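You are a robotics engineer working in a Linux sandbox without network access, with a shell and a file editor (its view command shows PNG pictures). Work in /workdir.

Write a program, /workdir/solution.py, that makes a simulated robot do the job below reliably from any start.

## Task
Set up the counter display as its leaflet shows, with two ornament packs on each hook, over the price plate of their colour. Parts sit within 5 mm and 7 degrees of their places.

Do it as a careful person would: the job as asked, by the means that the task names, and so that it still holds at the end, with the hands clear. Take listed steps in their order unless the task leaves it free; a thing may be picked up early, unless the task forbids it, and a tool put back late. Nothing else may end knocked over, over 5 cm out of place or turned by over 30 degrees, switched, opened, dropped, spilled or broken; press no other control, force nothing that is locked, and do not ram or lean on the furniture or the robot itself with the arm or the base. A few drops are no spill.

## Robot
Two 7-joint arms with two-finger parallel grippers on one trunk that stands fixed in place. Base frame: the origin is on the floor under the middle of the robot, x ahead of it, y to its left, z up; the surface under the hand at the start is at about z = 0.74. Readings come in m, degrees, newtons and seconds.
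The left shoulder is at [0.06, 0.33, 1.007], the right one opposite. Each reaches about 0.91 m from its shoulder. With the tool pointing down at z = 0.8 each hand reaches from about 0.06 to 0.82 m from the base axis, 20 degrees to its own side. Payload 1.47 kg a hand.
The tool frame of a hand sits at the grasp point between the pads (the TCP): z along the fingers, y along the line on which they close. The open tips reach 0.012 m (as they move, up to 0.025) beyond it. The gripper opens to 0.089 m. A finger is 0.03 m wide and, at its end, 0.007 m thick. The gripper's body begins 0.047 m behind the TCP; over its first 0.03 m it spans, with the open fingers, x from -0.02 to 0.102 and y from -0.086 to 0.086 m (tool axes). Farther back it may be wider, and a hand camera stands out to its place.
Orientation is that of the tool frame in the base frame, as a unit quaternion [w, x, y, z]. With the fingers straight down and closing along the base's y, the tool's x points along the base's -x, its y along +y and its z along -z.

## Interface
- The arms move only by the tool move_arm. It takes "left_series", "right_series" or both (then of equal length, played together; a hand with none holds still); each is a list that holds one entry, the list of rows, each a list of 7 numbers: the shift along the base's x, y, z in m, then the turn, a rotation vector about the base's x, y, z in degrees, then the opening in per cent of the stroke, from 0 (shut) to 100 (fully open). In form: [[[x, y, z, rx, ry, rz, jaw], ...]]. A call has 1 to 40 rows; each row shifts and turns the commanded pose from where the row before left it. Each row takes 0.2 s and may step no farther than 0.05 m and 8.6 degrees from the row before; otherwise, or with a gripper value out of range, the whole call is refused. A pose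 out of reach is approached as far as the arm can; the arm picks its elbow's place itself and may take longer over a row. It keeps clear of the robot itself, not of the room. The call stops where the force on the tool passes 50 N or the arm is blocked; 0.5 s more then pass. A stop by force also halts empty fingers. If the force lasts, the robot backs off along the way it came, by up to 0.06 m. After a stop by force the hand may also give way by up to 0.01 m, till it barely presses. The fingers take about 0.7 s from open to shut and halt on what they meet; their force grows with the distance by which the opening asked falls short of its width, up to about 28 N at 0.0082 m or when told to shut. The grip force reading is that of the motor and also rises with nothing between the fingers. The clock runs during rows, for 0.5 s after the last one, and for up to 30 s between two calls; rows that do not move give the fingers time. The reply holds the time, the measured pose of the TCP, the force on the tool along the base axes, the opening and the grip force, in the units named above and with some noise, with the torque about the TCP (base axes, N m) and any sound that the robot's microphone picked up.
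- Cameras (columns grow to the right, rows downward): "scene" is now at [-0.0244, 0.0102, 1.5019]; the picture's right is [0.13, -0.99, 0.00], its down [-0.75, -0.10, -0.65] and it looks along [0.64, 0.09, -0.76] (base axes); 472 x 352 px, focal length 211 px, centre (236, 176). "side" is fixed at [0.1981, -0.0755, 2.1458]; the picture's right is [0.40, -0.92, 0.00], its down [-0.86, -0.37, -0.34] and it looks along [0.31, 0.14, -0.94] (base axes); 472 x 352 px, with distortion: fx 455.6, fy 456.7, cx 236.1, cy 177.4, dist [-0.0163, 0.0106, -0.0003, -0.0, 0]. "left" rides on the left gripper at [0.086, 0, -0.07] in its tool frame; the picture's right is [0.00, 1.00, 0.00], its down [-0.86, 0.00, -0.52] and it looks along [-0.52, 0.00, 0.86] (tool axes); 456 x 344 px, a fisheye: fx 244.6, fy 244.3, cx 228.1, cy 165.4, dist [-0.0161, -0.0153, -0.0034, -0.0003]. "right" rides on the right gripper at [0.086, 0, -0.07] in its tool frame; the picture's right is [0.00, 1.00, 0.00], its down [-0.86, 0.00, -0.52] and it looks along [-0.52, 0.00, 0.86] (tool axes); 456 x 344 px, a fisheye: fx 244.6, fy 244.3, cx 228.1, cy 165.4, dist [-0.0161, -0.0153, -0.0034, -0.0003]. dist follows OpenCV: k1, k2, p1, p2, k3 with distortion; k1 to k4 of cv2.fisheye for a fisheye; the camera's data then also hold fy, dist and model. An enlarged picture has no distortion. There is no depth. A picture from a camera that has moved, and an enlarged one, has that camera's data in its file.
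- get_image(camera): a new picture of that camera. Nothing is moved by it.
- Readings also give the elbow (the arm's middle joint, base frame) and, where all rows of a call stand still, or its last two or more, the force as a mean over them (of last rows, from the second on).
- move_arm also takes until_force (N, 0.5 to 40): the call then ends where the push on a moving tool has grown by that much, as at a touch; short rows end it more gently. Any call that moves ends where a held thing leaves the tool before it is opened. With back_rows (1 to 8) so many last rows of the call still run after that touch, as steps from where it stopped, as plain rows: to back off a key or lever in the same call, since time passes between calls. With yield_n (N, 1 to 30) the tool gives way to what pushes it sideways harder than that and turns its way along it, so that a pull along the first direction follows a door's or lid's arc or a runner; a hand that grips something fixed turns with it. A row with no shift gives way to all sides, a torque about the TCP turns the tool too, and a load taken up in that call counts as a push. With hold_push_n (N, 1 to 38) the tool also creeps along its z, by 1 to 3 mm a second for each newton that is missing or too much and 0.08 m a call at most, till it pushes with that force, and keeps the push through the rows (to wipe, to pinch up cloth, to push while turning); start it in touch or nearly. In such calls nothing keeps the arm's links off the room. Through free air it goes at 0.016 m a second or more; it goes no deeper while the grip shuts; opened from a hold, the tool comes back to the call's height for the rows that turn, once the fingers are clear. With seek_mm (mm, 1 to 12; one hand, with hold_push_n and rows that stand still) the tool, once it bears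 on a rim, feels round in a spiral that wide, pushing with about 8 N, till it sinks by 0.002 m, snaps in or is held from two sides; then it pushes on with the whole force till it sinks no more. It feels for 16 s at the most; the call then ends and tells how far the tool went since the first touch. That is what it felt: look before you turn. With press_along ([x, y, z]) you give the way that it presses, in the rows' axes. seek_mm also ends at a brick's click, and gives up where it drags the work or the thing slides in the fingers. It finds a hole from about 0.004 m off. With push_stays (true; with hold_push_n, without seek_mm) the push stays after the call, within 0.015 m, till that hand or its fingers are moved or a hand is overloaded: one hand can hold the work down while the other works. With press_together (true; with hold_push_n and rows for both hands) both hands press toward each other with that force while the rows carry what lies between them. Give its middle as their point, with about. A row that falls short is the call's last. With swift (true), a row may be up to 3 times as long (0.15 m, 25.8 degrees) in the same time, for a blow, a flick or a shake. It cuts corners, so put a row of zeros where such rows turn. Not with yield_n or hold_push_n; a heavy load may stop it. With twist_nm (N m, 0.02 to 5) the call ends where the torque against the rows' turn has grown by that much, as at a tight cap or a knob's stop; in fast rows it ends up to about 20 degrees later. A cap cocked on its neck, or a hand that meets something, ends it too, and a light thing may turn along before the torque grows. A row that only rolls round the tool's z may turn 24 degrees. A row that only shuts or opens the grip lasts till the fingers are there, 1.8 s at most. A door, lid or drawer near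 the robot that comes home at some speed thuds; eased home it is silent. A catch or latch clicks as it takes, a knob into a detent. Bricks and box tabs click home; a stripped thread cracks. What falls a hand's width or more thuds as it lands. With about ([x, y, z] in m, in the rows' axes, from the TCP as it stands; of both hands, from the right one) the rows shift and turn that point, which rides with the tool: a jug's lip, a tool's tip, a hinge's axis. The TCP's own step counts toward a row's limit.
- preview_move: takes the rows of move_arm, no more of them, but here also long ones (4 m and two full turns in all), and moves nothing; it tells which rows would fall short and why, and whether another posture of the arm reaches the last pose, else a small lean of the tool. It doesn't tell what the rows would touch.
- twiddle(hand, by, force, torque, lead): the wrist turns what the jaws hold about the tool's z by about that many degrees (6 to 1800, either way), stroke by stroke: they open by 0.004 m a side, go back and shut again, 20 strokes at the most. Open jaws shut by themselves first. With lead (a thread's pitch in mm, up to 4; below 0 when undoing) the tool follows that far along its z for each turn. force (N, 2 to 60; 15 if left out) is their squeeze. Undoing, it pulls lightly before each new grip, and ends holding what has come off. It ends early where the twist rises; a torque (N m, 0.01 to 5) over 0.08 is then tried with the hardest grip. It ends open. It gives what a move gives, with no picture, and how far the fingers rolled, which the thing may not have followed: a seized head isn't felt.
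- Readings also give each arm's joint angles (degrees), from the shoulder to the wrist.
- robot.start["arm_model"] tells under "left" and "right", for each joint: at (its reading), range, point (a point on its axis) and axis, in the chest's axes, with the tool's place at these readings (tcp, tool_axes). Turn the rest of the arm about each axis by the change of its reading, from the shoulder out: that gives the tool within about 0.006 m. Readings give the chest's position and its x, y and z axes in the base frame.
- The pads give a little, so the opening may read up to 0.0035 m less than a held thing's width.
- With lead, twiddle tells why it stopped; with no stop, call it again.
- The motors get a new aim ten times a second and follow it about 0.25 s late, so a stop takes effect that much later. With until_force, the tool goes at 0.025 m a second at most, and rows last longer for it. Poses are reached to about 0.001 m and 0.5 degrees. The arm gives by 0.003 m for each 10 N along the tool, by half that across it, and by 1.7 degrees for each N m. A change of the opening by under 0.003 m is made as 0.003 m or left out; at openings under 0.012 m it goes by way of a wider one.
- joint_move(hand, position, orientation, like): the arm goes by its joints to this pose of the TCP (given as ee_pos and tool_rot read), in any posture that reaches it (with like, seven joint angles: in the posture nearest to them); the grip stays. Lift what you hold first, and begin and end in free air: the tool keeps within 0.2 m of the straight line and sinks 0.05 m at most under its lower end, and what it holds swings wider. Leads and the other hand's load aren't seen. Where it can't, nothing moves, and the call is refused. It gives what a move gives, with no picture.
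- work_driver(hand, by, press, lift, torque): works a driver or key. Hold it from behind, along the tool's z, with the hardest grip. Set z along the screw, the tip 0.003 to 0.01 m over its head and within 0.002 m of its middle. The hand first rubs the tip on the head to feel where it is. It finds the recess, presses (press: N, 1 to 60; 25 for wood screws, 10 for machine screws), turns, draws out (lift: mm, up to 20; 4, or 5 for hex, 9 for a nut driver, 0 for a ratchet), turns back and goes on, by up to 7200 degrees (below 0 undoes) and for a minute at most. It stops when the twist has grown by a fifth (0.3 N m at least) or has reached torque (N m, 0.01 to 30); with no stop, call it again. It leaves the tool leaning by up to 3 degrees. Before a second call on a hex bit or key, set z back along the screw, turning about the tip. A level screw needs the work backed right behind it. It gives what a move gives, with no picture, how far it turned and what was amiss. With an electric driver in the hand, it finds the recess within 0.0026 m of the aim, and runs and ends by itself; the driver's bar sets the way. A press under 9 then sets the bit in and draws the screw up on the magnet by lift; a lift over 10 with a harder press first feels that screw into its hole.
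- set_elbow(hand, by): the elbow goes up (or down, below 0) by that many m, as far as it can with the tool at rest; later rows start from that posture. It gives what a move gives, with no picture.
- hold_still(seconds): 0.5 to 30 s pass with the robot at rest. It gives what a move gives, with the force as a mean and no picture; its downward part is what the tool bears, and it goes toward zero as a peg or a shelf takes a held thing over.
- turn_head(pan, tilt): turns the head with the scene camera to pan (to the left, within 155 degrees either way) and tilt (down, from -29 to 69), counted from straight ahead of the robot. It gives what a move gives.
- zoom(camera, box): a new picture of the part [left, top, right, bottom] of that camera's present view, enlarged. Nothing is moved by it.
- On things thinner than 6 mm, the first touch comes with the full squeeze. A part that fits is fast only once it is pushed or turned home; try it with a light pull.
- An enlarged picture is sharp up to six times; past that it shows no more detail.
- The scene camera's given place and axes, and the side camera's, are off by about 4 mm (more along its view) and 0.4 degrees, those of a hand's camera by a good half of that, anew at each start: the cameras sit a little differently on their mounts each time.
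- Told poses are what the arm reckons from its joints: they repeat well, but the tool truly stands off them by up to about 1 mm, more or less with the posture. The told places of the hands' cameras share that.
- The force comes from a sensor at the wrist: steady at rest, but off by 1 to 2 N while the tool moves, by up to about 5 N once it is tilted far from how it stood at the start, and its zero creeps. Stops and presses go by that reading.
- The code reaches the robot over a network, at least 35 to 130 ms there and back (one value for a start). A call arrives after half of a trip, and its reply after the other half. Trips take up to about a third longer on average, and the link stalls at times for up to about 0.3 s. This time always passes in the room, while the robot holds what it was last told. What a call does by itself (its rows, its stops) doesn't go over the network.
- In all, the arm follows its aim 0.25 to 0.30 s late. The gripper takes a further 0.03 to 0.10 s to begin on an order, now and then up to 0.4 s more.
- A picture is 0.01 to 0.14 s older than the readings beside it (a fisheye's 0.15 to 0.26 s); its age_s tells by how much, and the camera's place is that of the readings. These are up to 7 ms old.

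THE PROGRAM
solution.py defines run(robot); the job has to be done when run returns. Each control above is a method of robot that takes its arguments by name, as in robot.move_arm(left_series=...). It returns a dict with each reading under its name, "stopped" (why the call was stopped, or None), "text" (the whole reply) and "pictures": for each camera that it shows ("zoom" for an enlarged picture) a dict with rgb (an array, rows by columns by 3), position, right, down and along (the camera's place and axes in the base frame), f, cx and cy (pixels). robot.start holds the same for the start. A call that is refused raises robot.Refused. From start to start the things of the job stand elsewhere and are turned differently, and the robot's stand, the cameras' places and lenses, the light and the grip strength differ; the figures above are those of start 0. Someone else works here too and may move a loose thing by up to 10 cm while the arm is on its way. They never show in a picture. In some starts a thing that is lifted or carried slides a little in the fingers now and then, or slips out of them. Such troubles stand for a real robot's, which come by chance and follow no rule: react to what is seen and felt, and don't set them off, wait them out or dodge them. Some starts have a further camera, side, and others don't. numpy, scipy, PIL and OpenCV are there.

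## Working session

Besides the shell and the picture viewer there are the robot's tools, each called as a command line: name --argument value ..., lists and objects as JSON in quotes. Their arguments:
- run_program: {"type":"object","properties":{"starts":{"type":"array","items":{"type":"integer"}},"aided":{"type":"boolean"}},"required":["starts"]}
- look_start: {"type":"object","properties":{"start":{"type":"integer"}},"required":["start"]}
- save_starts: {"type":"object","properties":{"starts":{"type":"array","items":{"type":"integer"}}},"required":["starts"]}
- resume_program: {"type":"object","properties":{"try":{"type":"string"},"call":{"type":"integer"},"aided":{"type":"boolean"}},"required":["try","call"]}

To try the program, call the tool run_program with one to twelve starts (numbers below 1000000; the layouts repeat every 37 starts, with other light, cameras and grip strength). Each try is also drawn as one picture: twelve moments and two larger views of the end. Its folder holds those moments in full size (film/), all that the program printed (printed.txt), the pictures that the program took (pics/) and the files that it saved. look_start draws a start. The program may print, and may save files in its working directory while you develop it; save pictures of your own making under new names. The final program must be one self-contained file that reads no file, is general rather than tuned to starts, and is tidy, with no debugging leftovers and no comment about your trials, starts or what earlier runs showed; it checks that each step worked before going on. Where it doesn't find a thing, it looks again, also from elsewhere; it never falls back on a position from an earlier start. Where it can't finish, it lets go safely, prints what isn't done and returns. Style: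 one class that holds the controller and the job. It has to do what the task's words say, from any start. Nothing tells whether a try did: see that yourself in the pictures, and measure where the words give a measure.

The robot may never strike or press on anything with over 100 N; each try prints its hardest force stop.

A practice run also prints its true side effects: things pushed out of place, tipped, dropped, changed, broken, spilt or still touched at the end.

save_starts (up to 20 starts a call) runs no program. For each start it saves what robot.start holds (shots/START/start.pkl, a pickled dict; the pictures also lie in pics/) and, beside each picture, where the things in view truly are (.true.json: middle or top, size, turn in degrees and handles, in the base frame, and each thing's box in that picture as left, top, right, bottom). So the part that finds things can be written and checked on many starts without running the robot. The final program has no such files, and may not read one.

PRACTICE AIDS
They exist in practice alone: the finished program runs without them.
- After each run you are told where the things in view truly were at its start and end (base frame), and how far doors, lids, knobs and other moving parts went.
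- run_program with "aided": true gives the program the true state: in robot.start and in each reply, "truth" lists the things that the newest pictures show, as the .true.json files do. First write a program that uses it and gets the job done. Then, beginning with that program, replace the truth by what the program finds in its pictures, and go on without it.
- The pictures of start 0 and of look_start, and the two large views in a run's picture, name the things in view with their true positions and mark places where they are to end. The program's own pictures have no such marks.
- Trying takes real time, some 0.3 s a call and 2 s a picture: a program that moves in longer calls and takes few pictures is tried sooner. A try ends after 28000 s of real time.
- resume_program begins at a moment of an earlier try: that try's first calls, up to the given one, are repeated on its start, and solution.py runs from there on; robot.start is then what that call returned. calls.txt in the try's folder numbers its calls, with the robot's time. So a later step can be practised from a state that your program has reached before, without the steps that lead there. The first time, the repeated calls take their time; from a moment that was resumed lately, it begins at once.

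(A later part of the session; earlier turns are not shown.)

```bash
cd /workdir/dev; sed -n 240,300p p2.py
```

```text
            for (j, picture), (i, (thing, frame, _)) in product(zip(stands, pictures), enumerate(members)):
                camera = self.viewpoint(picture)
                screens = self.screens(picture, [thing])
                points, pixels, normals, worth = self.outline(picture, thing.shape, thing.pose, screens)
                if len(points) < 5:
                    continue
                local = apply(inverse(camera), points)
                size = np.median(local[:, 2]) / picture.f
                pixel_reach = max(2.0, window / size)
                if stage < 2:
                    offset = normals @ self.best_shift(picture, pixels, normals, worth, pixel_reach)
                    strength = np.full(len(points), 2.0)
                else:
                    offset, strength = self.nearest_edges(picture, pixels, normals, pixel_reach)
                gradients = np.c_[normals, -dot(normals, local[:, :2]) / local[:, 2]] @ camera[:3, :3].T
                row = np.zeros((len(points), *state.shape))
                row[:, i] = effect(frame, points, gradients)
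                row[:, j] = -effect(picture.pose, points, gradients)
                if picture.camera in mounts:
                    row[:, mounts.index(picture.camera) - len(mounts)] = row[:, j]
                noise = np.hypot(0.3, 0.7 * size)
                rows.append(row.reshape(len(points), -1) / noise)
                errors.append(offset * local[:, 2] / picture.f / noise)
                tolerance = np.full(len(points), max(0.5, window / noise / 2))
                weights.append(np.c_[(strength / 3 - 0.3).clip(0, 1) * worth, tolerance])
                found[i] += worth[(strength > 1.8) & (abs(offset) < max(1.0, 0.45 / size))].sum(), worth.sum()
            if not rows:
                break
            rows, errors, (trust, width) = np.vstack(rows), np.concatenate(errors), np.vstack(weights).T
            prior, change = spreads.ravel() ** -2, np.zeros(state.size)
            for _ in range(6):
                weight = trust / (1 + ((errors - rows @ change) / width) ** 2)
                change = np.linalg.solve(rows.T @ (weight[:, None] * rows) + np.diag(prior),
                                         rows.T @ (weight * errors) - prior * state.ravel())
            state += change.reshape(state.shape)
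            for (thing, frame, _), start, six in zip(members, starts, state):
                thing.pose = frame @ twist(six) @ inverse(frame) @ start
            for picture, pose, six in zip(pictures, told, state[stands]):
                picture.pose = pose @ twist(six)
            for camera, six in zip(mounts, state[len(members) + len(pictures):]):
                self.mounts[camera] = twist(six)
        for picture, pose in zip(pictures, told):
            picture.fitted = picture.pose
            picture.pose = pose
        for thing, (good, visible) in zip(things, found):
            thing.seen = visible / len(thing.shape.edges)
        return found[:, 0] / (found[:, 1] + 10)

    @staticmethod
    def on_top(thing, slack=5.0):
        """A thing that is free to slide and turn on what it stands on."""
        return thing, shift(*middle_of(thing)), (slack, slack, 0, 0, 0, slack)

    def settle(self, pictures, thing, reach, step, swing=None):
        """Slide and turn a thing on its support to where its edges match best."""
        pivot = apply(thing.pose, thing.shape.boxes[0].mean(0))
        stride = min(4.0, 57 * step / thing.shape.radius)
        turns = turn("z", around(3 * stride if swing is None else swing, stride)) @ shift(*-pivot) @ thing.pose
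        spots = pivot + grid(around(reach, step), around(reach, step), [0])
        scores = self.sweep(pictures, thing.shape, turns, spots, step, [self.screens(p, [thing]) for p in pictures])
        k, m = np.unravel_index(scores.argmax(), scores.shape)
```

```bash
cd /workdir/dev; cat p3.py
```

```text
    # ------------------------------------------------------ reach and clearance

    def postures(self, hand, tools):
        """For each pose of the tool: the postures that give it, and how awkward they are."""
        rolls = around(165, 5)
        flange = (tools[..., None, :, :] @ turn("z", rolls - 180))[..., :3, :3]
        ray = tools[..., None, :3, 3] - flange @ WRIST - self.shoulders[hand]
        upper, fore = norm(UPPER_ARM), norm(FOREARM)
        upper_slant, fore_slant = np.arctan2(*UPPER_ARM[::2]), np.arctan2(*FOREARM[::2])
        bend = np.arccos(((dot(ray, ray) - upper ** 2 - fore ** 2) / (2 * upper * fore)).clip(-1, 1))
        elbow = bend + upper_slant - fore_slant
        slant = upper_slant + np.arctan2(fore * np.sin(bend), upper + fore * np.cos(bend))
        ray, pitch_axis = unit(ray), flange[..., 1]
        across = pitch_axis - dot(ray, pitch_axis)[..., None] * ray
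        share = -dot(ray, pitch_axis) / (np.tan(elbow - slant) * norm(across) + 1e-9)
        possible, share, across = (bend > 0.3) & (abs(share) < 1), share.clip(-1, 1)[..., None], unit(across)
        joints, costs = [], []
        for branch in (1, -1):
            sag = share * across + branch * np.sqrt(1 - share ** 2) * np.cross(ray, across)
            y, cos, sin = np.cross(ray, sag), np.cos(slant)[..., None], np.sin(slant)[..., None]
            x, z = sin * ray + cos * sag, cos * ray - sin * sag
            sign = np.where(x[..., 2] > 0, -1, 1)
            fore_x = np.cos(elbow)[..., None] * x - np.sin(elbow)[..., None] * z
            fore_z = np.cross(fore_x, y)
            q = np.degrees(np.stack([-np.arctan2(sign * z[..., 1], sign * z[..., 0]),
                                     sign * np.arccos(z[..., 2].clip(-1, 1)),
                                     -np.arctan2(sign * y[..., 2], -sign * x[..., 2]), elbow,
                                     np.arctan2(dot(fore_x, pitch_axis), dot(y, pitch_axis)),
                                     np.arctan2(-dot(fore_z, flange[..., 0]), dot(fore_z, flange[..., 2])),
                                     np.radians(rolls) + 0 * elbow], -1))
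            q[..., ::2] *= SIDES[hand]
            swivel = np.degrees(np.arctan2(y[..., 2], -sag[..., 2]))
            spare = np.minimum(q - self.limits[0], self.limits[1] - q)
            cost = ((swivel / 50) ** 2 + (q[..., 4] / 120) ** 2 + ((1 - spare / 30).clip(0) ** 2).sum(-1)
                    + ((70 - q[..., 3]).clip(0) / 25) ** 2 + 2 * np.exp(-(q[..., 5].clip(0) / 25) ** 2)
                    + ((q[..., [3, 5]] - 135).clip(0) ** 2).sum(-1) / 200)
            joints.append(q)
            costs.append(np.where(possible & (spare.min(-1) > 8) & (abs(swivel) < 80), cost, np.inf))
        return np.concatenate(joints, -2), np.concatenate(costs, -1)

    def easiest(self, hand, paths):
        """For each short path of the tool: the postures along it, and how awkward they are."""
        joints, costs = self.postures(hand, paths)
        costs = costs.mean(1)
        return joints[np.arange(len(paths)), :, costs.argmin(1)], costs.min(1)

    def akin(self, hand, tool, like):
        """The posture for a pose of the tool that is most like another one; None if there is none."""
        joints, costs = self.postures(hand, tool)
        change = joints - like
        change[:, 0], change[:, 2] = change[:, 0] + change[:, 2], 0.2 * (change[:, 0] - change[:, 2])
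        costs = norm(change) + 5 * costs
        return joints[costs.argmin()] if np.isfinite(costs.min()) and norm(change[costs.argmin()]) < 90 else None

    def obstacles(self, but=()):
        """Points on everything that stands on the work top."""
        things = [thing for thing in self.things if not any(thing is other for other in but)]
        sway = [apply(thing.pose, SWAY) for thing in things if thing.kind == "hook" and thing.place]
        return np.vstack([apply(thing.pose, thing.shape.cloud) for thing in things] + sway + [self.clutter])

    def surroundings(self, hand, cell=8):
        """Points on all that an arm has to keep clear of; nothing can be where it is now."""
        other = [apply(pose, skin(boxes, 30)) for pose, boxes in self.arm_solids(OTHER[hand])]
        groups = [(thin(self.obstacles([self.loads[hand]]), cell), 0.5),
                  (np.vstack([skin(TRUNK + 25 * SHRINK, 50), *other]), FREE)]
        for pose, boxes in self.arm_solids(hand)[1:]:
            groups = [(points[~inside(boxes - margin * SHRINK, apply(inverse(pose), points))], margin)
                      for points, margin in groups]
        return np.vstack([points for points, _ in groups])

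    def room(self, solids, points, limit):
        """The least distance, up to a limit, of solids from some points, the work top and the wall."""
        for pose, boxes in solids:
            tips = apply(pose, corners(boxes))
            limit = min(limit, tips[:, 2].min() - TABLE, self.before_wall(tips).min())
            if limit <= 0:
                return 0.0
            limit = gaps(boxes, (points - pose[:3, 3]) @ pose[:3, :3], np.zeros((1, 3)), limit)[0]
        return limit

    def hand_solids(self, hand, tool):
        """A hand and what it holds, with the tool at a pose."""
        load = self.loads[hand]
        return [(tool, hand_boxes(self.opening(hand)))] + ([(tool @ load.grip, load.shape.bulk)] if load else [])

    def arm_room(self, hand, joints, points, limit):
        _, fore, wrist, tool = self.links(hand, joints)
        return self.room(self.hand_solids(hand, tool) + list(zip((fore, wrist), LINK_BOXES[1:])), points, limit)

    # ------------------------------------------------------------------ routes

    def way_out(self, hand, tool, joints):
        """A pose in free air, with its posture, that the tool gets to in a roomy straight line from a tight place."""
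        points = self.surroundings(hand, 3)
        start = self.arm_room(hand, joints, points, FREE)
        best = 30 / (start + 1), tool, joints
        inward = unit((self.shoulders[hand] - tool[:3, 3]) * (1, 1, 0))
        ways = [UP - tool[:3, 2], -tool[:3, 2], UP, UP + inward, UP + 3 * inward, -tool[:3, 1], tool[:3, 1]]
        for way in unit(np.array(ways)) if start < FREE else ():
            posture, risk, dread = joints, 0, self.chance.uniform(1, 1.5)
            for length in np.arange(8, 200, 8):
                pose = shift(*length * way) @ tool
                posture = self.akin(hand, pose, posture)
                room = -1 if posture is None else self.arm_room(hand, posture, points, FREE)
                if room < min(start - 0.5, 4) or room <= 0 and length > 25:
                    break
                risk += dread / (room + 1) ** 2
                best = min(best, (risk + 30 / (room + 1), pose, posture), key=lambda entry: entry[0])
                if risk + 30 / (FREE + 1) >= best[0]:
                    break
        return best[1:]

    def route(self, hand, goal):
        """The postures to pass through on the way to another."""
        start, points = self.joints(hand), self.surroundings(hand)
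        room, nodes = min(self.arm_room(hand, joints, points, FREE) for joints in (start, goal)), [start, goal]
        for count, needed in ((0, 0.75 * room), (40, 0.75 * room), (60, 0.55 * room), (80, 0.3 * room)):
            for share in self.chance.uniform(-0.3, 1.3, count).clip(0, 1):
                joints = start + share * (goal - start)
                detour = self.chance.normal((0, 0, 110), (60, 60, 70))
                joints = self.akin(hand, shift(*detour) @ self.links(hand, joints)[3], joints)
                if joints is not None and self.arm_room(hand, joints, points, FREE) > needed:
                    nodes.append(joints)
            path = self.shortest(hand, np.array(nodes), points, needed)
            if path:
                return [nodes[k] for k in path]
        raise Setback(f"there is no free way for the {hand} arm")

    def shortest(self, hand, nodes, points, needed):
        """The shortest roomy way from the first of some postures to the second; a load stays over the work top."""
        lengths, checked = norm((nodes[:, None] - nodes) * JOINT_WEIGHTS) + 20, set()
        while True:
            distances, previous = dijkstra(lengths, indices=1, return_predecessors=True)
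            if distances[0] > 1e5:
                return None
            path = [0]
            while path[-1] != 1:
                path.append(previous[path[-1]])
            unchecked = set(zip(path, path[1:])) - checked
            if not unchecked:
                return path
            for a, b in unchecked:
                between = np.linspace(nodes[a], nodes[b], int(lengths[a, b] / 3))
                if not all(self.arm_room(hand, joints, points, needed + 1) > needed
                           for joints in self.chance.permutation(between[1:])):
                    lengths[a, b] = lengths[b, a] = 1e6
                    break
                if self.loads[hand] and not self.over_top(self.links(hand, between)[3][:, :3, 3], 30).all():
                    lengths[a, b] = lengths[b, a] = lengths[a, b] + 150
                checked |= {(a, b), (b, a)}

    def insight(self, edges, eyes, solids):
        """For each eye: how firmly the edges that it sees pin down a shift, as a matrix."""
        edges = edges[:48]
        rays = edges[:, :3] - eyes[:, None]
        hidden = self.hidden(np.tile(edges[:, :3], (len(eyes), 1)), np.repeat(eyes, len(edges), 0), solids)
        normals = np.cross(unit(rays), edges[:, 3:]) * ~hidden.reshape(*rays.shape[:2], 1)
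        return normals.transpose(0, 2, 1) @ normals / len(edges)

    def vantage(self, hand, groups, others=(), distances=(220, 290, 370), lowest=15):
        """A pose and posture from which a hand sees of some groups of edges what some other eyes do not."""
        middle = np.mean([group[:, :3].mean(0) for group in groups], 0)
        azimuth, elevation, distance = grid(np.arange(0, 360, 15), np.arange(lowest, 85, 13), distances).T
        views = shift(*middle) @ turn("z", azimuth) @ turn("y", 90 + elevation) @ shift(z=-distance)
        near = (norm(views[:, :3, 3] - self.shoulders[hand]) < 800) & (self.before_wall(views[:, :3, 3]) > 120)
        views, costs = views[near], distance[near] / 150 + 0.5 * self.chance.random(near.sum())
        solids = [(thing.pose, thing.shape.boxes) for thing in self.things] + self.arm_solids(OTHER[hand])[:3]
        solids.append((self.tool(OTHER[hand]), hand_boxes(self.opening(OTHER[hand]))[:-2]))
        for group in groups:
            known = 0.004 * np.eye(3) + (self.insight(group, np.array(others), solids).sum(0) if len(others) else 0)
            fresh = self.insight(group, views[:, :3, 3], solids)
            costs += (3 * np.log(np.trace(inverse(known + fresh), axis1=1, axis2=2))
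                      - np.log(np.trace(fresh, axis1=1, axis2=2) + 0.02)) / len(groups) ** 0.5
        for eye in others:
            costs += 2 * (views[:, :3, 2] @ unit(middle - eye)) ** 2
        holds = turn("z", np.arange(0, 360, 60)) @ turn("y", 15) @ shift(*-self.eyes[hand][:3, 3])
        points, best = self.surroundings(hand), (np.inf, None, None)
        for batch in np.array_split(costs.argsort(), 12):
            if not len(batch) or costs[batch[0]] + 1 > best[0]:
                break
            tools = (views[batch, None] @ holds).reshape(-1, 4, 4)
            joints, effort = self.easiest(hand, tools[:, None])
            total = np.repeat(costs[batch], len(holds)) + 0.5 * effort + norm(joints[:, 0] - self.joints(hand)) / 400
            for k in total.argsort():
                if total[k] < best[0] and self.arm_room(hand, joints[k, 0], points, 55) > 54:
                    best = total[k], tools[k], joints[k, 0]
        return best[1:]

    # ------------------------------------------------------------------- grips

    @staticmethod
    def grip_table(kind):
        """The tool's poses in a part's frame, the widths held, and the cost of each with each shift of the pads."""
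        frames, widths, costs = [], [], []
        pad = grid(np.arange(-14.5, 15), [0], np.arange(-16.5, 12))
        for (axis, width, spot, cost), tilt in product(GRIPS[kind], np.arange(0, 360, 15)):
            frame = shift(*spot) @ (turn("z", 90), np.eye(4), turn("x", 90))[axis] @ turn("y", tilt)
            row = []
            for move in PAD_SHIFTS:
                sides = [inside(SHAPES[kind].boxes, apply(frame, pad + move + (0, s * (width / 2 - 0.3), 0)))
                         for s in (-1, 1)]
                touch = pad[sides[0] | sides[1]]
                firm = min(map(np.sum, sides)) >= (4 if kind == "plate" else 40)
                row.append(cost + 40 / (1 + touch.var(0).sum()) + norm(touch.mean(0) / 12) ** 2 if firm else np.inf)
            for flip in (0, 180):
                frames.append(frame @ shift(z=12 - tip_depth(width)) @ turn("z", flip))
                widths.append(width)
                costs.append(np.array(row)[[((PAD_SHIFTS == move * (-1 if flip else 1, 1, 1)).all(1)).argmax()
                                            for move in PAD_SHIFTS]])
        return SimpleNamespace(frames=np.array(frames), widths=np.array(widths), costs=np.array(costs))

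    def options(self, thing, pose, path, slack, wanted=None, table=None):
        """For each hand, grip and shift: the cost of holding a thing at a pose and along a path that leads there."""
        table = table or self.grip_tables[thing.kind]
        tools = pose @ table.frames
        costs = np.full((len(SIDES), *table.costs.shape), np.inf)
        wanted = np.isfinite(table.costs if wanted is None else wanted) & np.isinf(costs) & (tools[:, 2, 2:3] < 0.1)
        rows = np.flatnonzero(wanted.any((0, 2)))
        if not len(rows):
            return costs
        paths = np.stack([tools[rows], shift(*path[0]) @ tools[rows], tools[rows] @ shift(z=-STANDOFF)], 1)
        points = self.obstacles([thing])
        rough = np.vstack([thin(points, 16), skin(TRUNK, 50)])
        points = points[norm(points - pose[:3, 3]) < 380]
        points = np.vstack([points[norm(points - pose[:3, 3]) < thing.shape.radius + 110], thin(points, 10)])
        own = apply(pose, thing.shape.cloud)
        reach = np.full(costs.shape[:2], np.inf)
        for h, hand in enumerate(SIDES):
            for row, joints, cost in zip(rows, *self.easiest(hand, paths)):
                if np.isfinite(cost) and wanted[h, row].any():
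                    frames = self.links(hand, joints[0])[1:3]
                    room = self.room(list(zip(frames, LINK_BOXES[1:])), rough, 40)
                    reach[h, row] = cost + 10 / room if room > 10 else np.inf
        for row in np.flatnonzero(np.isfinite(reach).any(0)):
            tool, width = tools[row], table.widths[row]
            shut, spread = hand_boxes(width), hand_boxes(width + 2 * slack)
            spread[:, 0, 2] -= STANDOFF
            tips = apply(tool, corners(np.vstack([shut, spread])))
            room = np.minimum(tips[:, 2].min() - TABLE + PAD_SHIFTS @ tool[2, :3], self.before_wall(tips).min() - 10)
            local = apply(inverse(tool), points)
            tests = [(spread, apply(inverse(tool), own), 2), (spread, local, 10)]
            for boxes, cloud, limit in tests + [(shut, local - step @ tool[:3, :3], 10) for step in path]:
                live = np.flatnonzero((room > 0.8) & wanted[:, row].any(0))
                if len(live):
                    room[live] = np.minimum(room[live], 10 / limit * gaps(boxes, cloud, PAD_SHIFTS[live], limit))
            tight = np.where((room > 0.8) & wanted[:, row], 4 / room.clip(0.8, 10), np.inf)
            costs[:, row] = reach[:, row, None] + tight + table.costs[row] / 2 + 0.4 * (1 + tool[2, 2])
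        return costs

    def takings(self, thing, pose=None):
        """The ways to have a thing in a hand: as it is held now, or picked up from a pose."""
        if pose is None and any(thing is load for load in self.loads.values()):
            costs = np.full((len(SIDES), 1, len(PAD_SHIFTS)), np.inf)
            costs[[thing is self.loads[hand] for hand in SIDES], 0, 0] = 0
            table = SimpleNamespace(frames=inverse(thing.grip)[None], widths=[thing.width],
                                    costs=np.zeros(costs.shape[1:]))
        else:
            table, path = self.grip_tables[thing.kind], np.outer((LIFT, LIFT / 2, 0), UP)
            costs = self.options(thing, thing.pose if pose is None else pose, path, PICK_SLACK)
        return SimpleNamespace(thing=thing, table=table, costs=costs)

    def plan(self, takings, pose, path):
        """The cheapest way to take a thing and bring it to a pose, or to one that looks the same."""
        thing, table, picks = takings.thing, takings.table, takings.costs
        targets = self.variants(thing.kind, pose)
        costs = np.array([picks + self.options(thing, target, path, PLACE_SLACK, picks, table) for target in targets])
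        t, h, row, k = np.unravel_index(costs.argmin(), costs.shape)
        return SimpleNamespace(cost=costs.min(), thing=thing, hand=list(SIDES)[h], variant=t, target=targets[t],
                               frame=table.frames[row] @ shift(*PAD_SHIFTS[k]), width=table.widths[row])

    # ------------------------------------------------------------------ places

    def holder(self, kind, key):
        """The thing that has been put in a place of the display, if any."""
        return next((thing for thing in self.all(kind) if thing.place == key), None)

    def seat(self, kind, key):
        """A place of the display: the pose of its part, the offsets of the way there, and what bears the part."""
        base = self.all("base")[0]
        if kind == "upright":
            pose, bearers = base.pose @ shift(key * SOCKET[0], SOCKET[1], FLOOR) @ turn("z", 90 + 90 * key), [base]
        elif kind == "plate":
            pose, bearers = base.pose @ shift(COLUMNS[key], RAIL, FLOOR), [base]
        elif kind == "bar":
            bearers = [self.holder("upright", side) for side in (-1, 1)]
            left, right = (apply(upright.pose, (0, 0, SLOT_FLOOR)) for upright in bearers)
            pose = shift(*(left + right) / 2) @ turn("z", np.degrees(np.arctan2(*(right - left)[1::-1])))
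        elif kind == "hook":
            bearers = [self.holder("bar", 0)]
            facing = turn("z", 0 if bearers[0].pose[:3, 0] @ base.pose[:3, 0] > 0 else 180)
            notch = bearers[0].pose @ facing @ shift(COLUMNS[key], 0, NOTCH_FLOOR)
            pose = notch @ turn("x", -np.degrees(notch[2, 1]) / 2) @ shift(z=-CLIP_CEILING)  # a leaning bar gives way
        else:
            bearers = [self.holder("hook", key[0])]
            (_, knee, tip), depth = np.array(ROD), PACK_DEPTHS[key[1]]
            rod = apply(bearers[0].pose, [tip - (0, 14, 0), tip - (0, 0, 1.5), knee + UP, (0, -depth, knee[2])])
            pose = shift(*rod[-1] - (HOLE + HOLE_RADIUS - ROD_RADIUS) * UP)
            pose[:3, :3] = base.pose[:3, :3]
            return pose, np.vstack([rod - pose[:3, 3] - HOLE * UP, 0.4 * UP]), bearers
        return pose, np.outer((DEPTHS[kind] + HOVER, DEPTHS[kind] / 2, 0), UP), bearers

    @staticmethod
    def variants(kind, pose):
        return [pose, pose @ turn("z", 180)] if kind in REVERSIBLE else [pose]

    def free_poses(self, thing):
        """Poses in which a thing could be put on the bare work top: upright ones first, and of these the roomiest."""
        points = thin(self.obstacles([thing]), 10)
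        spots = thin(self.bare, 25)
        spots = spots[self.over_top(spots, 45)]
        room = norm(spots[:, None, :2] - points[:, :2]).min(1)
        spots = spots[np.argsort(norm(spots[:, :2] - (470, 0)) / 5 - room.clip(0, 90))]
        for number, attitude in enumerate(resting(thing.kind)[:3]):
            turns = turn("z", np.arange(0, 180 if thing.kind in REVERSIBLE and not number else 360, 45)) @ attitude
            chosen = np.full((1, 3), np.inf)
            for spot in spots:
                if len(chosen) < (5 if number else 8) and norm(chosen - spot).min() > 70:
                    poses = [pose for pose in shift(*spot) @ turns
                             if self.over_top(apply(pose, corners(thing.shape.bulk)), 20).all()
                             and self.room([(shift(z=20) @ pose, thing.shape.bulk)], points + 20 * UP, 19) > 18]
                    chosen = np.vstack([chosen, spot]) if poses else chosen
                    yield from poses

    def plan_stopover(self, takings, pose, path):
        """The best way to put a thing down where it can be taken on to a pose, at once or by further stopovers."""
        thing, best = takings.thing, SimpleNamespace(cost=np.inf)
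        onward = np.min([self.options(thing, target, path, PLACE_SLACK)
                         for target in self.variants(thing.kind, pose)], 0)
        for number, stop in enumerate(self.free_poses(thing)):
            if best.cost < 7 + number / 3:
                break
            costs = self.takings(thing, stop).costs
            remainder = (costs + onward).min()
            if np.isfinite(remainder):
                onward = np.minimum(onward, costs + remainder + 3)
                plan = self.plan(takings, stop, DESCENT)
                plan.cost += remainder
                best = min(best, plan, key=lambda option: option.cost)
        return best

    @staticmethod
    def colour_for(kind, key):
        return {"plate": key, "pack": np.ravel(key)[0], "upright": "pale", "hook": "dark"}.get(kind)

    def loose(self, kind, key):
        """The parts that could go to a place."""
        return [thing for thing in self.all(kind, self.colour_for(kind, key)) if thing.place is None]

    def plan_ahead(self):
        """A stopover for a part that the growing display would put out of reach, if there is such a part."""
        real = list(self.things)
        now = {id(thing): self.takings(thing) for thing in real if thing.kind in GRIPS and thing.place is None}
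        try:
            for kind, key in PLACES:
                if not self.holder(kind, key):
                    pose, path, _ = self.seat(kind, key)
                    for part in self.loose(kind, key):
                        if self.takings(part).costs.min() > max(5, now[id(part)].costs.min() + 1):
                            plan = self.plan_stopover(now[id(part)], pose, path)
                            if np.isfinite(plan.cost):
                                return plan
                    self.things.append(make(kind, None, pose, key))
        finally:
            self.things = real
```

```bash
cd /workdir/dev; sed -n 1,330p p4.py
```

```text
    # ------------------------------------------------------------------ moving

    def note(self, reply):
        """Take in a reply; what the hands hold goes with them."""
        self.reading = reply
        for hand, load in self.loads.items():
            if load:
                load.pose = self.tool(hand) @ load.grip
        return reply["stopped"]

    def glide(self, hand, poses, step=25.0, **options):
        """Move the tool in straight lines through some poses; tells why it stopped short, if it did."""
        rows, aim = [], self.aims[hand]
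        for pose in poses:
            move = difference(aim, pose)
            count = int(max(norm(move[:3]), 4 * norm(move[3:])) / step) + 1
            rows += [[*move[:3] / 1000 / count, *move[3:] / count, 100 * self.jaws[hand] / STROKE]] * count
            aim = pose
        for first in range(0, len(rows), 40):
            series = {hand + "_series": [np.array(rows[first:first + 40]).tolist()]}
            stopped = self.note(self.robot.move_arm(**series, **options))
            if stopped:
                break
        missed = norm(difference(self.tool(hand), aim)) > 7
        self.aims[hand] = self.tool(hand) if stopped or missed else aim
        self.check_load(hand)
        return stopped or ("out of reach" if missed else None)

    def go(self, hand, *poses, **options):
        """Move the tool where nothing should be in its way."""
        stopped = self.glide(hand, poses, **options)
        if stopped:
            raise Setback(f"the {hand} arm stopped: {stopped}")

    def grip(self, hand, opening):
        self.jaws[hand] = float(np.clip(opening, 0, STROKE))
        rows = [[0, 0, 0, 0, 0, 0, 100 * self.jaws[hand] / STROKE]] * 2
        self.note(self.robot.move_arm(**{hand + "_series": [rows]}))

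    def holds(self, hand, width):
        return abs(self.opening(hand) - width + 1) < 3 and self.opening(hand) > self.jaws[hand] + 0.7

    def check_load(self, hand):
        load = self.loads[hand]
        if load and not self.holds(hand, load.width):
            self.loads[hand] = None
            self.forget(load)
            raise Setback(f"the {load.kind} slipped out of the {hand} hand")

    def swing(self, hand, joints):
        tool = self.links(hand, joints)[3]
        try:
            stopped = self.note(self.robot.joint_move(
                hand=hand, position=(tool[:3, 3] / 1000).tolist(), like=joints.tolist(),
                orientation=np.roll(Rotation.from_matrix(tool[:3, :3]).as_quat(), 1).tolist()))
        except self.robot.Refused:
            between = np.linspace(self.joints(hand), joints, 8)[1:]
            stopped = self.glide(hand, self.links(hand, between)[3])
        self.aims[hand] = self.tool(hand)
        self.check_load(hand)
        if stopped or abs(self.joints(hand) - joints)[3:].max() > 30:
            raise Setback(f"the {hand} arm did not reach its posture: {stopped or 'it took another'}")

    def travel(self, hand, goal, joints):
        """Take the tool round all obstacles to a pose, with the arm in a posture."""
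        self.clear(hand)
        route = self.route(hand, self.way_out(hand, goal, joints)[1])
        for a, b in zip(route, route[1:]):
            for posture in np.linspace(a, b, int(norm((b - a) * JOINT_WEIGHTS) / 70) + 2)[1:]:
                self.swing(hand, posture)
        if norm(difference(self.tool(hand), goal)) > 2:
            self.go(hand, goal, step=10, until_force=10)

    def park(self, hand):
        if abs(self.joints(hand) - PARKED).max() > 15:
            self.travel(hand, self.links(hand, PARKED)[3], PARKED)

    def observe(self, hand, groups, others=(), **options):
        """Bring a hand's camera to where it sees some groups of points; tells whether it could."""
        tool, joints = self.vantage(hand, groups, others, **options)
        if tool is None:
            return False
        if self.jaws[hand] < 60:
            self.clear(hand)
            self.grip(hand, 70)
        self.travel(hand, tool, joints)
        self.note(self.robot.hold_still(seconds=0.5))
        return True

    def clear(self, hand):
        """Take a hand out of a tight place."""
        gate = self.way_out(hand, self.tool(hand), self.joints(hand))[0]
        if norm(difference(self.tool(hand), gate)) > 1:
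            self.go(hand, gate, step=15)

    # ---------------------------------------------------------------- surveying

    def get_bearings(self):
        """Find the work top and the base, learn from the base how the cameras truly sit, and find the rest."""
        for hand in SIDES:
            self.swing(hand, PARKED)
        self.things, panorama = [], self.panorama()
        self.find(panorama, [panorama], "leaflet", "white", 1, lambda spots: spots[:, 0] > 450)
        if self.things:
            self.map_top(panorama)
            self.find(panorama, [panorama], "base", "white", 1, self.over_top)
        if len(self.things) < 2:
            raise Setback("the leaflet or the base is not found")
        leaflet, base = self.things
        self.clutter = grid(np.arange(*AREA[0], 25), np.arange(*AREA[1], 25), [TABLE + 160])
        close_ups, overviews = [], []
        for hand in SIDES:
            close_ups += self.close_ups(hand, base, 25, distances=(290, 340, 400))
            overviews += self.overviews(hand)
        self.settle(close_ups, base, 24, 2)
        self.fit(close_ups, [self.on_top(base)], 12, mounts=tuple(SIDES))
        self.fit([panorama], [self.on_top(base, 0)], 25, mounts=("scene",))
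        self.recognise([panorama], leaflet, 20)
        self.map_top(panorama)
        self.search([panorama, *overviews], INVENTORY)
        self.fit([panorama, *overviews, *close_ups], [self.on_top(thing) for thing in self.things[1:]], 3,
                 mounts=tuple(self.mounts))
        self.map_clutter(panorama)
        self.look_further([panorama, *overviews])

    def close_ups(self, hand, thing, margin, **options):
        """Pictures of a thing from three sides."""
        pictures = []
        for _ in range(3):
            if self.observe(hand, [edges_of(thing)], [picture.pose[:3, 3] for picture in pictures], **options):
                pictures.append(self.photograph(hand, extent_of(thing), margin))
        return pictures

    def overviews(self, hand, others=()):
        """Wide pictures from above of the near and the far part of a hand's half of the work top."""
        spots = grid(np.arange(*AREA[0], 40), np.arange(*AREA[1], 40), [TABLE + 10])
        spots = spots[self.over_top(spots, 20)]
        spots = spots[SIDES[hand] * (spots[:, 1] - self.all("base")[0].pose[1, 3]) > -40]
        pictures = []
        for part in np.array_split(spots, 2):
            marks = np.c_[self.chance.permutation(part), unit(self.chance.normal(size=part.shape))]
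            if self.observe(hand, [marks], others, distances=(450, 520), lowest=54):
                pictures.append(self.mosaic(hand, np.array([-0.8, -0.72]), np.array([0.8, 0.3]), (3, 2)))
        self.park(hand)
        return pictures

    def look_further(self, pictures):
        """While a part is missing, follow up what may be it, and then look from elsewhere."""
        for hand in (None, *SIDES):
            if hand and self.missing():
                eyes = [picture.pose[:3, 3] for picture in pictures if picture.camera == hand]
                pictures = [pictures[0], *self.overviews(hand, eyes)]
            for kind, colour in self.missing():
                self.track_down(pictures, kind, colour)

    def track_down(self, pictures, kind, colour):
        """Examine the likeliest things that may be a missing part, until none of its kind and colour is missing."""
        leads = [lead for source, attitude in product(pictures, resting(kind))
                 for lead in self.suggest(source, pictures, kind, colour, attitude, self.in_room, 4)]

        def promise(lead):
            spot = middle_of(lead[1])
            strayed = norm((spot - self.last_seen.get((kind, colour), spot))[:2])
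            tried = sum(norm(spot - other) < 30 for other in self.false_leads)
            return lead[0] - np.clip(strayed - 150, 0, 300) / 1000 - 0.25 * tried

        for _ in range(3):
            leads = [lead for lead in leads if not self.overlaps(pictures[0], lead[1])]
            if (kind, colour) not in self.missing() or not leads or max(map(promise, leads)) < 0.15:
                return
            self.examine(make(kind, colour, max(leads, key=promise)[1].pose))

    def examine(self, thing):
        """Look closely at what may be a part, and take it for one if it is."""
        spot = middle_of(thing)
        self.things.append(thing)
        try:
            pictures = []
            for hand in sorted(SIDES, key=lambda hand: -SIDES[hand] * spot[1]):
                if len(pictures) < 2:
                    self.park(OTHER[hand])
                    pictures += self.close_ups(hand, thing, 50, lowest=28)
        finally:
            self.things = self.things[:-1]
        if len(pictures) < 2 or self.pin_down(pictures, thing) < CREDIBLE or self.overlaps(pictures[0], thing):
            return self.false_leads.append(spot)
        self.orient(pictures, thing, flips=(0, 180))
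        self.lay(thing)
        self.things.append(thing)

    def adopt(self, pictures):
        """Fill those open places in which a missing part shows."""
        for kind, key in self.open_places():
            if (kind, self.colour_for(kind, key)) not in self.missing():
                return
            thing = make(kind, self.colour_for(kind, key), self.seat(kind, key)[0], key)
            if self.merit(pictures, thing, self.fit(pictures, [self.play_of(thing)], 5)[0]) < CREDIBLE + 0.1:
                return
            self.things.append(thing)

    def take_stock(self):
        """See that all is where it was; find again what is not."""
        for hand in SIDES:
            self.park(hand)
        pictures, base = [self.panorama()], self.all("base")[0]
        if not self.check_loose(pictures, [base]):
            self.find(pictures[0], pictures, "base", "white", 1, self.over_top)
            if not self.all("base"):
                self.things.append(base)
                raise Setback("the base is not found")
        self.check_built(pictures, self.built())
        self.check_loose(pictures, [thing for thing in self.things if thing.kind not in ("leaflet", "base")])
        self.search(pictures, [entry for entry in INVENTORY if entry[0] not in GRIPS])
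        self.adopt(pictures)
        self.look_further(pictures)

    def check_loose(self, pictures, things):
        """Forget those of some things that are not in the display and no longer show; tells whether all do."""
        gone = []
        for thing in things:
            if thing.place is None and not any(thing is load for load in self.loads.values()):
                pose, merit = thing.pose, self.recognise(pictures, thing, 4)
                if merit < CREDIBLE:
                    thing.pose = pose
                    gone += [thing] * bool(merit < 0.4 and thing.seen > 0.25)
        self.forget(*gone)
        return not gone

    def forget(self, *gone):
        """Strike some things off, together with the parts of the display that they bore."""
        for place in PLACES:
            part = self.holder(*place)
            if part and any(bearer is other for bearer in self.seat(*place)[2] for other in gone if other.place is not None):
                gone += (part,)
        self.things = [thing for thing in self.things if not any(thing is other for other in gone)]
        self.last_seen.update({(thing.kind, thing.colour): middle_of(thing) for thing in gone})

    # -------------------------------------------------------- handling a part

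    def look_at(self, hand, thing):
        """Measure a loose thing and its neighbours with the camera of the hand that is about to take it."""
        close_up, wide = (self.photograph(hand, extent_of(thing), margin) for margin in (22, 90))
        if self.recognise([close_up], thing, 14, swing=12) < 0.5:
            self.forget(thing)
            raise Setback(f"the {thing.kind} is not where it was")
        if thing.pose[2, 2] > 0.9:
            self.orient([close_up], thing)
        near = [other for other in self.things if other.kind in GRIPS and other is not thing
                and norm(other.pose[:3, 3] - thing.pose[:3, 3]) < 130]
        if not self.check_loose([wide], near):
            raise Setback(f"something near the {thing.kind} has moved")

    def feel_down(self, hand, tool, width):
        """Bring the fingers round a flat thing, so low that they just clear its support once they are shut."""
        self.go(hand, tool @ shift(z=15 - STANDOFF), shift(z=8) @ tool, step=6, until_force=5)
        self.glide(hand, [shift(z=-7) @ tool], step=0.8, until_force=1.5)
        growth = tip_depth(width) - tip_depth(self.opening(hand))
        self.go(hand, shift(z=0.4 - growth * tool[2, 2]) @ self.tool(hand))

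    def pick(self, plan):
        """Pick a part up, unless a close look shows that the plan no longer fits it."""
        hand, thing = plan.hand, plan.thing
        self.park(OTHER[hand])
        self.clear(hand)
        self.grip(hand, plan.width + 2 * PICK_SLACK)
        planned = thing.pose @ plan.frame
        stations = np.array([planned, shift(z=LIFT) @ planned, planned @ shift(z=-STANDOFF)])
        self.travel(hand, stations[2], self.easiest(hand, stations[None])[0][0, 2])
        self.look_at(hand, thing)
        tool = thing.pose @ plan.frame
        if norm(difference(planned, tool)) > 7:
            return
        if np.ptp(extent_of(thing)[:, 2]) < 12:
            self.feel_down(hand, tool, plan.width)
        else:
            self.go(hand, tool @ shift(z=15 - STANDOFF), tool, step=6, until_force=5)
        self.grip(hand, plan.width - 3 if thing.kind == "pack" else 0)
        if not self.holds(hand, plan.width):
            self.grip(hand, plan.width + 2 * PICK_SLACK)
            self.go(hand, tool @ shift(z=-STANDOFF), step=10)
            self.forget(thing)
            raise Setback(f"the {hand} hand missed the {thing.kind}")
        thing.grip, thing.width, self.loads[hand] = inverse(self.tool(hand)) @ thing.pose, plan.width, thing
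        thing.grip[1, 3] = inverse(plan.frame)[1, 3]
        self.go(hand, shift(z=max(LIFT, DEPTHS.get(thing.kind, 0) + HOVER)) @ tool, step=5)

    def bring(self, hand, target, path):
        """Carry a load to just before a path that leads to a pose; tells whether that is within reach."""
        tool = target @ inverse(self.loads[hand].grip)
        joints, cost = self.easiest(hand, np.array([[tool, shift(*path[0]) @ tool, tool @ shift(z=-STANDOFF)]]))
        if np.isinf(cost[0]):
            return False
        goal = shift(*path[0] + 6 * unit(path[0] - path[1])) @ tool
        if norm(difference(self.tool(hand), goal)) > 25:
            self.park(OTHER[hand])
            self.travel(hand, goal, joints[0, 1])
        else:
            self.go(hand, goal, step=4, until_force=5)
        return True

    def watch(self, hand, groups):
        """The cameras that see the work of a hand, with the other hand brought to look if it can be."""
        other = OTHER[hand]
        if abs(self.joints(other) - PARKED).max() > 15 or self.observe(other, groups, [self.lens(hand).pose[:3, 3]]):
            return hand, other
        return hand, "scene"

    def in_hand(self, hand):
        """A load with the freedom that it has between the fingers; the thinner it is, the flatter it lies."""
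        load = self.loads[hand]
        lean = min(0.7, load.width / 40)
        return load, self.tool(hand) @ shift(z=12), (2, 0.6, 2, lean, 2, lean)

    def find_in_hand(self, hand, cameras):
        """See how a load lies between the fingers, where it may have slid and turned."""
        load, tool = self.loads[hand], self.tool(hand)
        pictures = [self.photograph(camera, extent_of(load), 25) for camera in cameras]
        pictures = [picture for picture in pictures if picture]
        pivot = self.in_hand(hand)[1]
        turns = pivot @ turn("y", around(40, min(3.0, 110 / load.shape.radius))) @ inverse(pivot) @ load.pose
        moves = grid(around(20, 2), around(2, 2), around(20, 2))
        screens = [self.screens(picture, [load]) for picture in pictures]
        scores = self.sweep(pictures, load.shape, turns, moves @ tool[:3, :3].T, 2.5, screens)
        k, m = np.unravel_index(scores.argmax(), scores.shape)
        if scores.max() > 1.2 * scores[len(turns) // 2, norm(moves) < 3.5].max():
            load.pose = shift(*tool[:3, :3] @ (moves[m] * (1, 0, 1))) @ turns[k]
        if self.fit(pictures, [self.in_hand(hand)], 4, play=1.2)[0] < 0.45:
            raise Setback(f"the {load.kind} does not show in the hand")
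        slide = norm(difference(inverse(load.grip), inverse(load.pose) @ tool))
```

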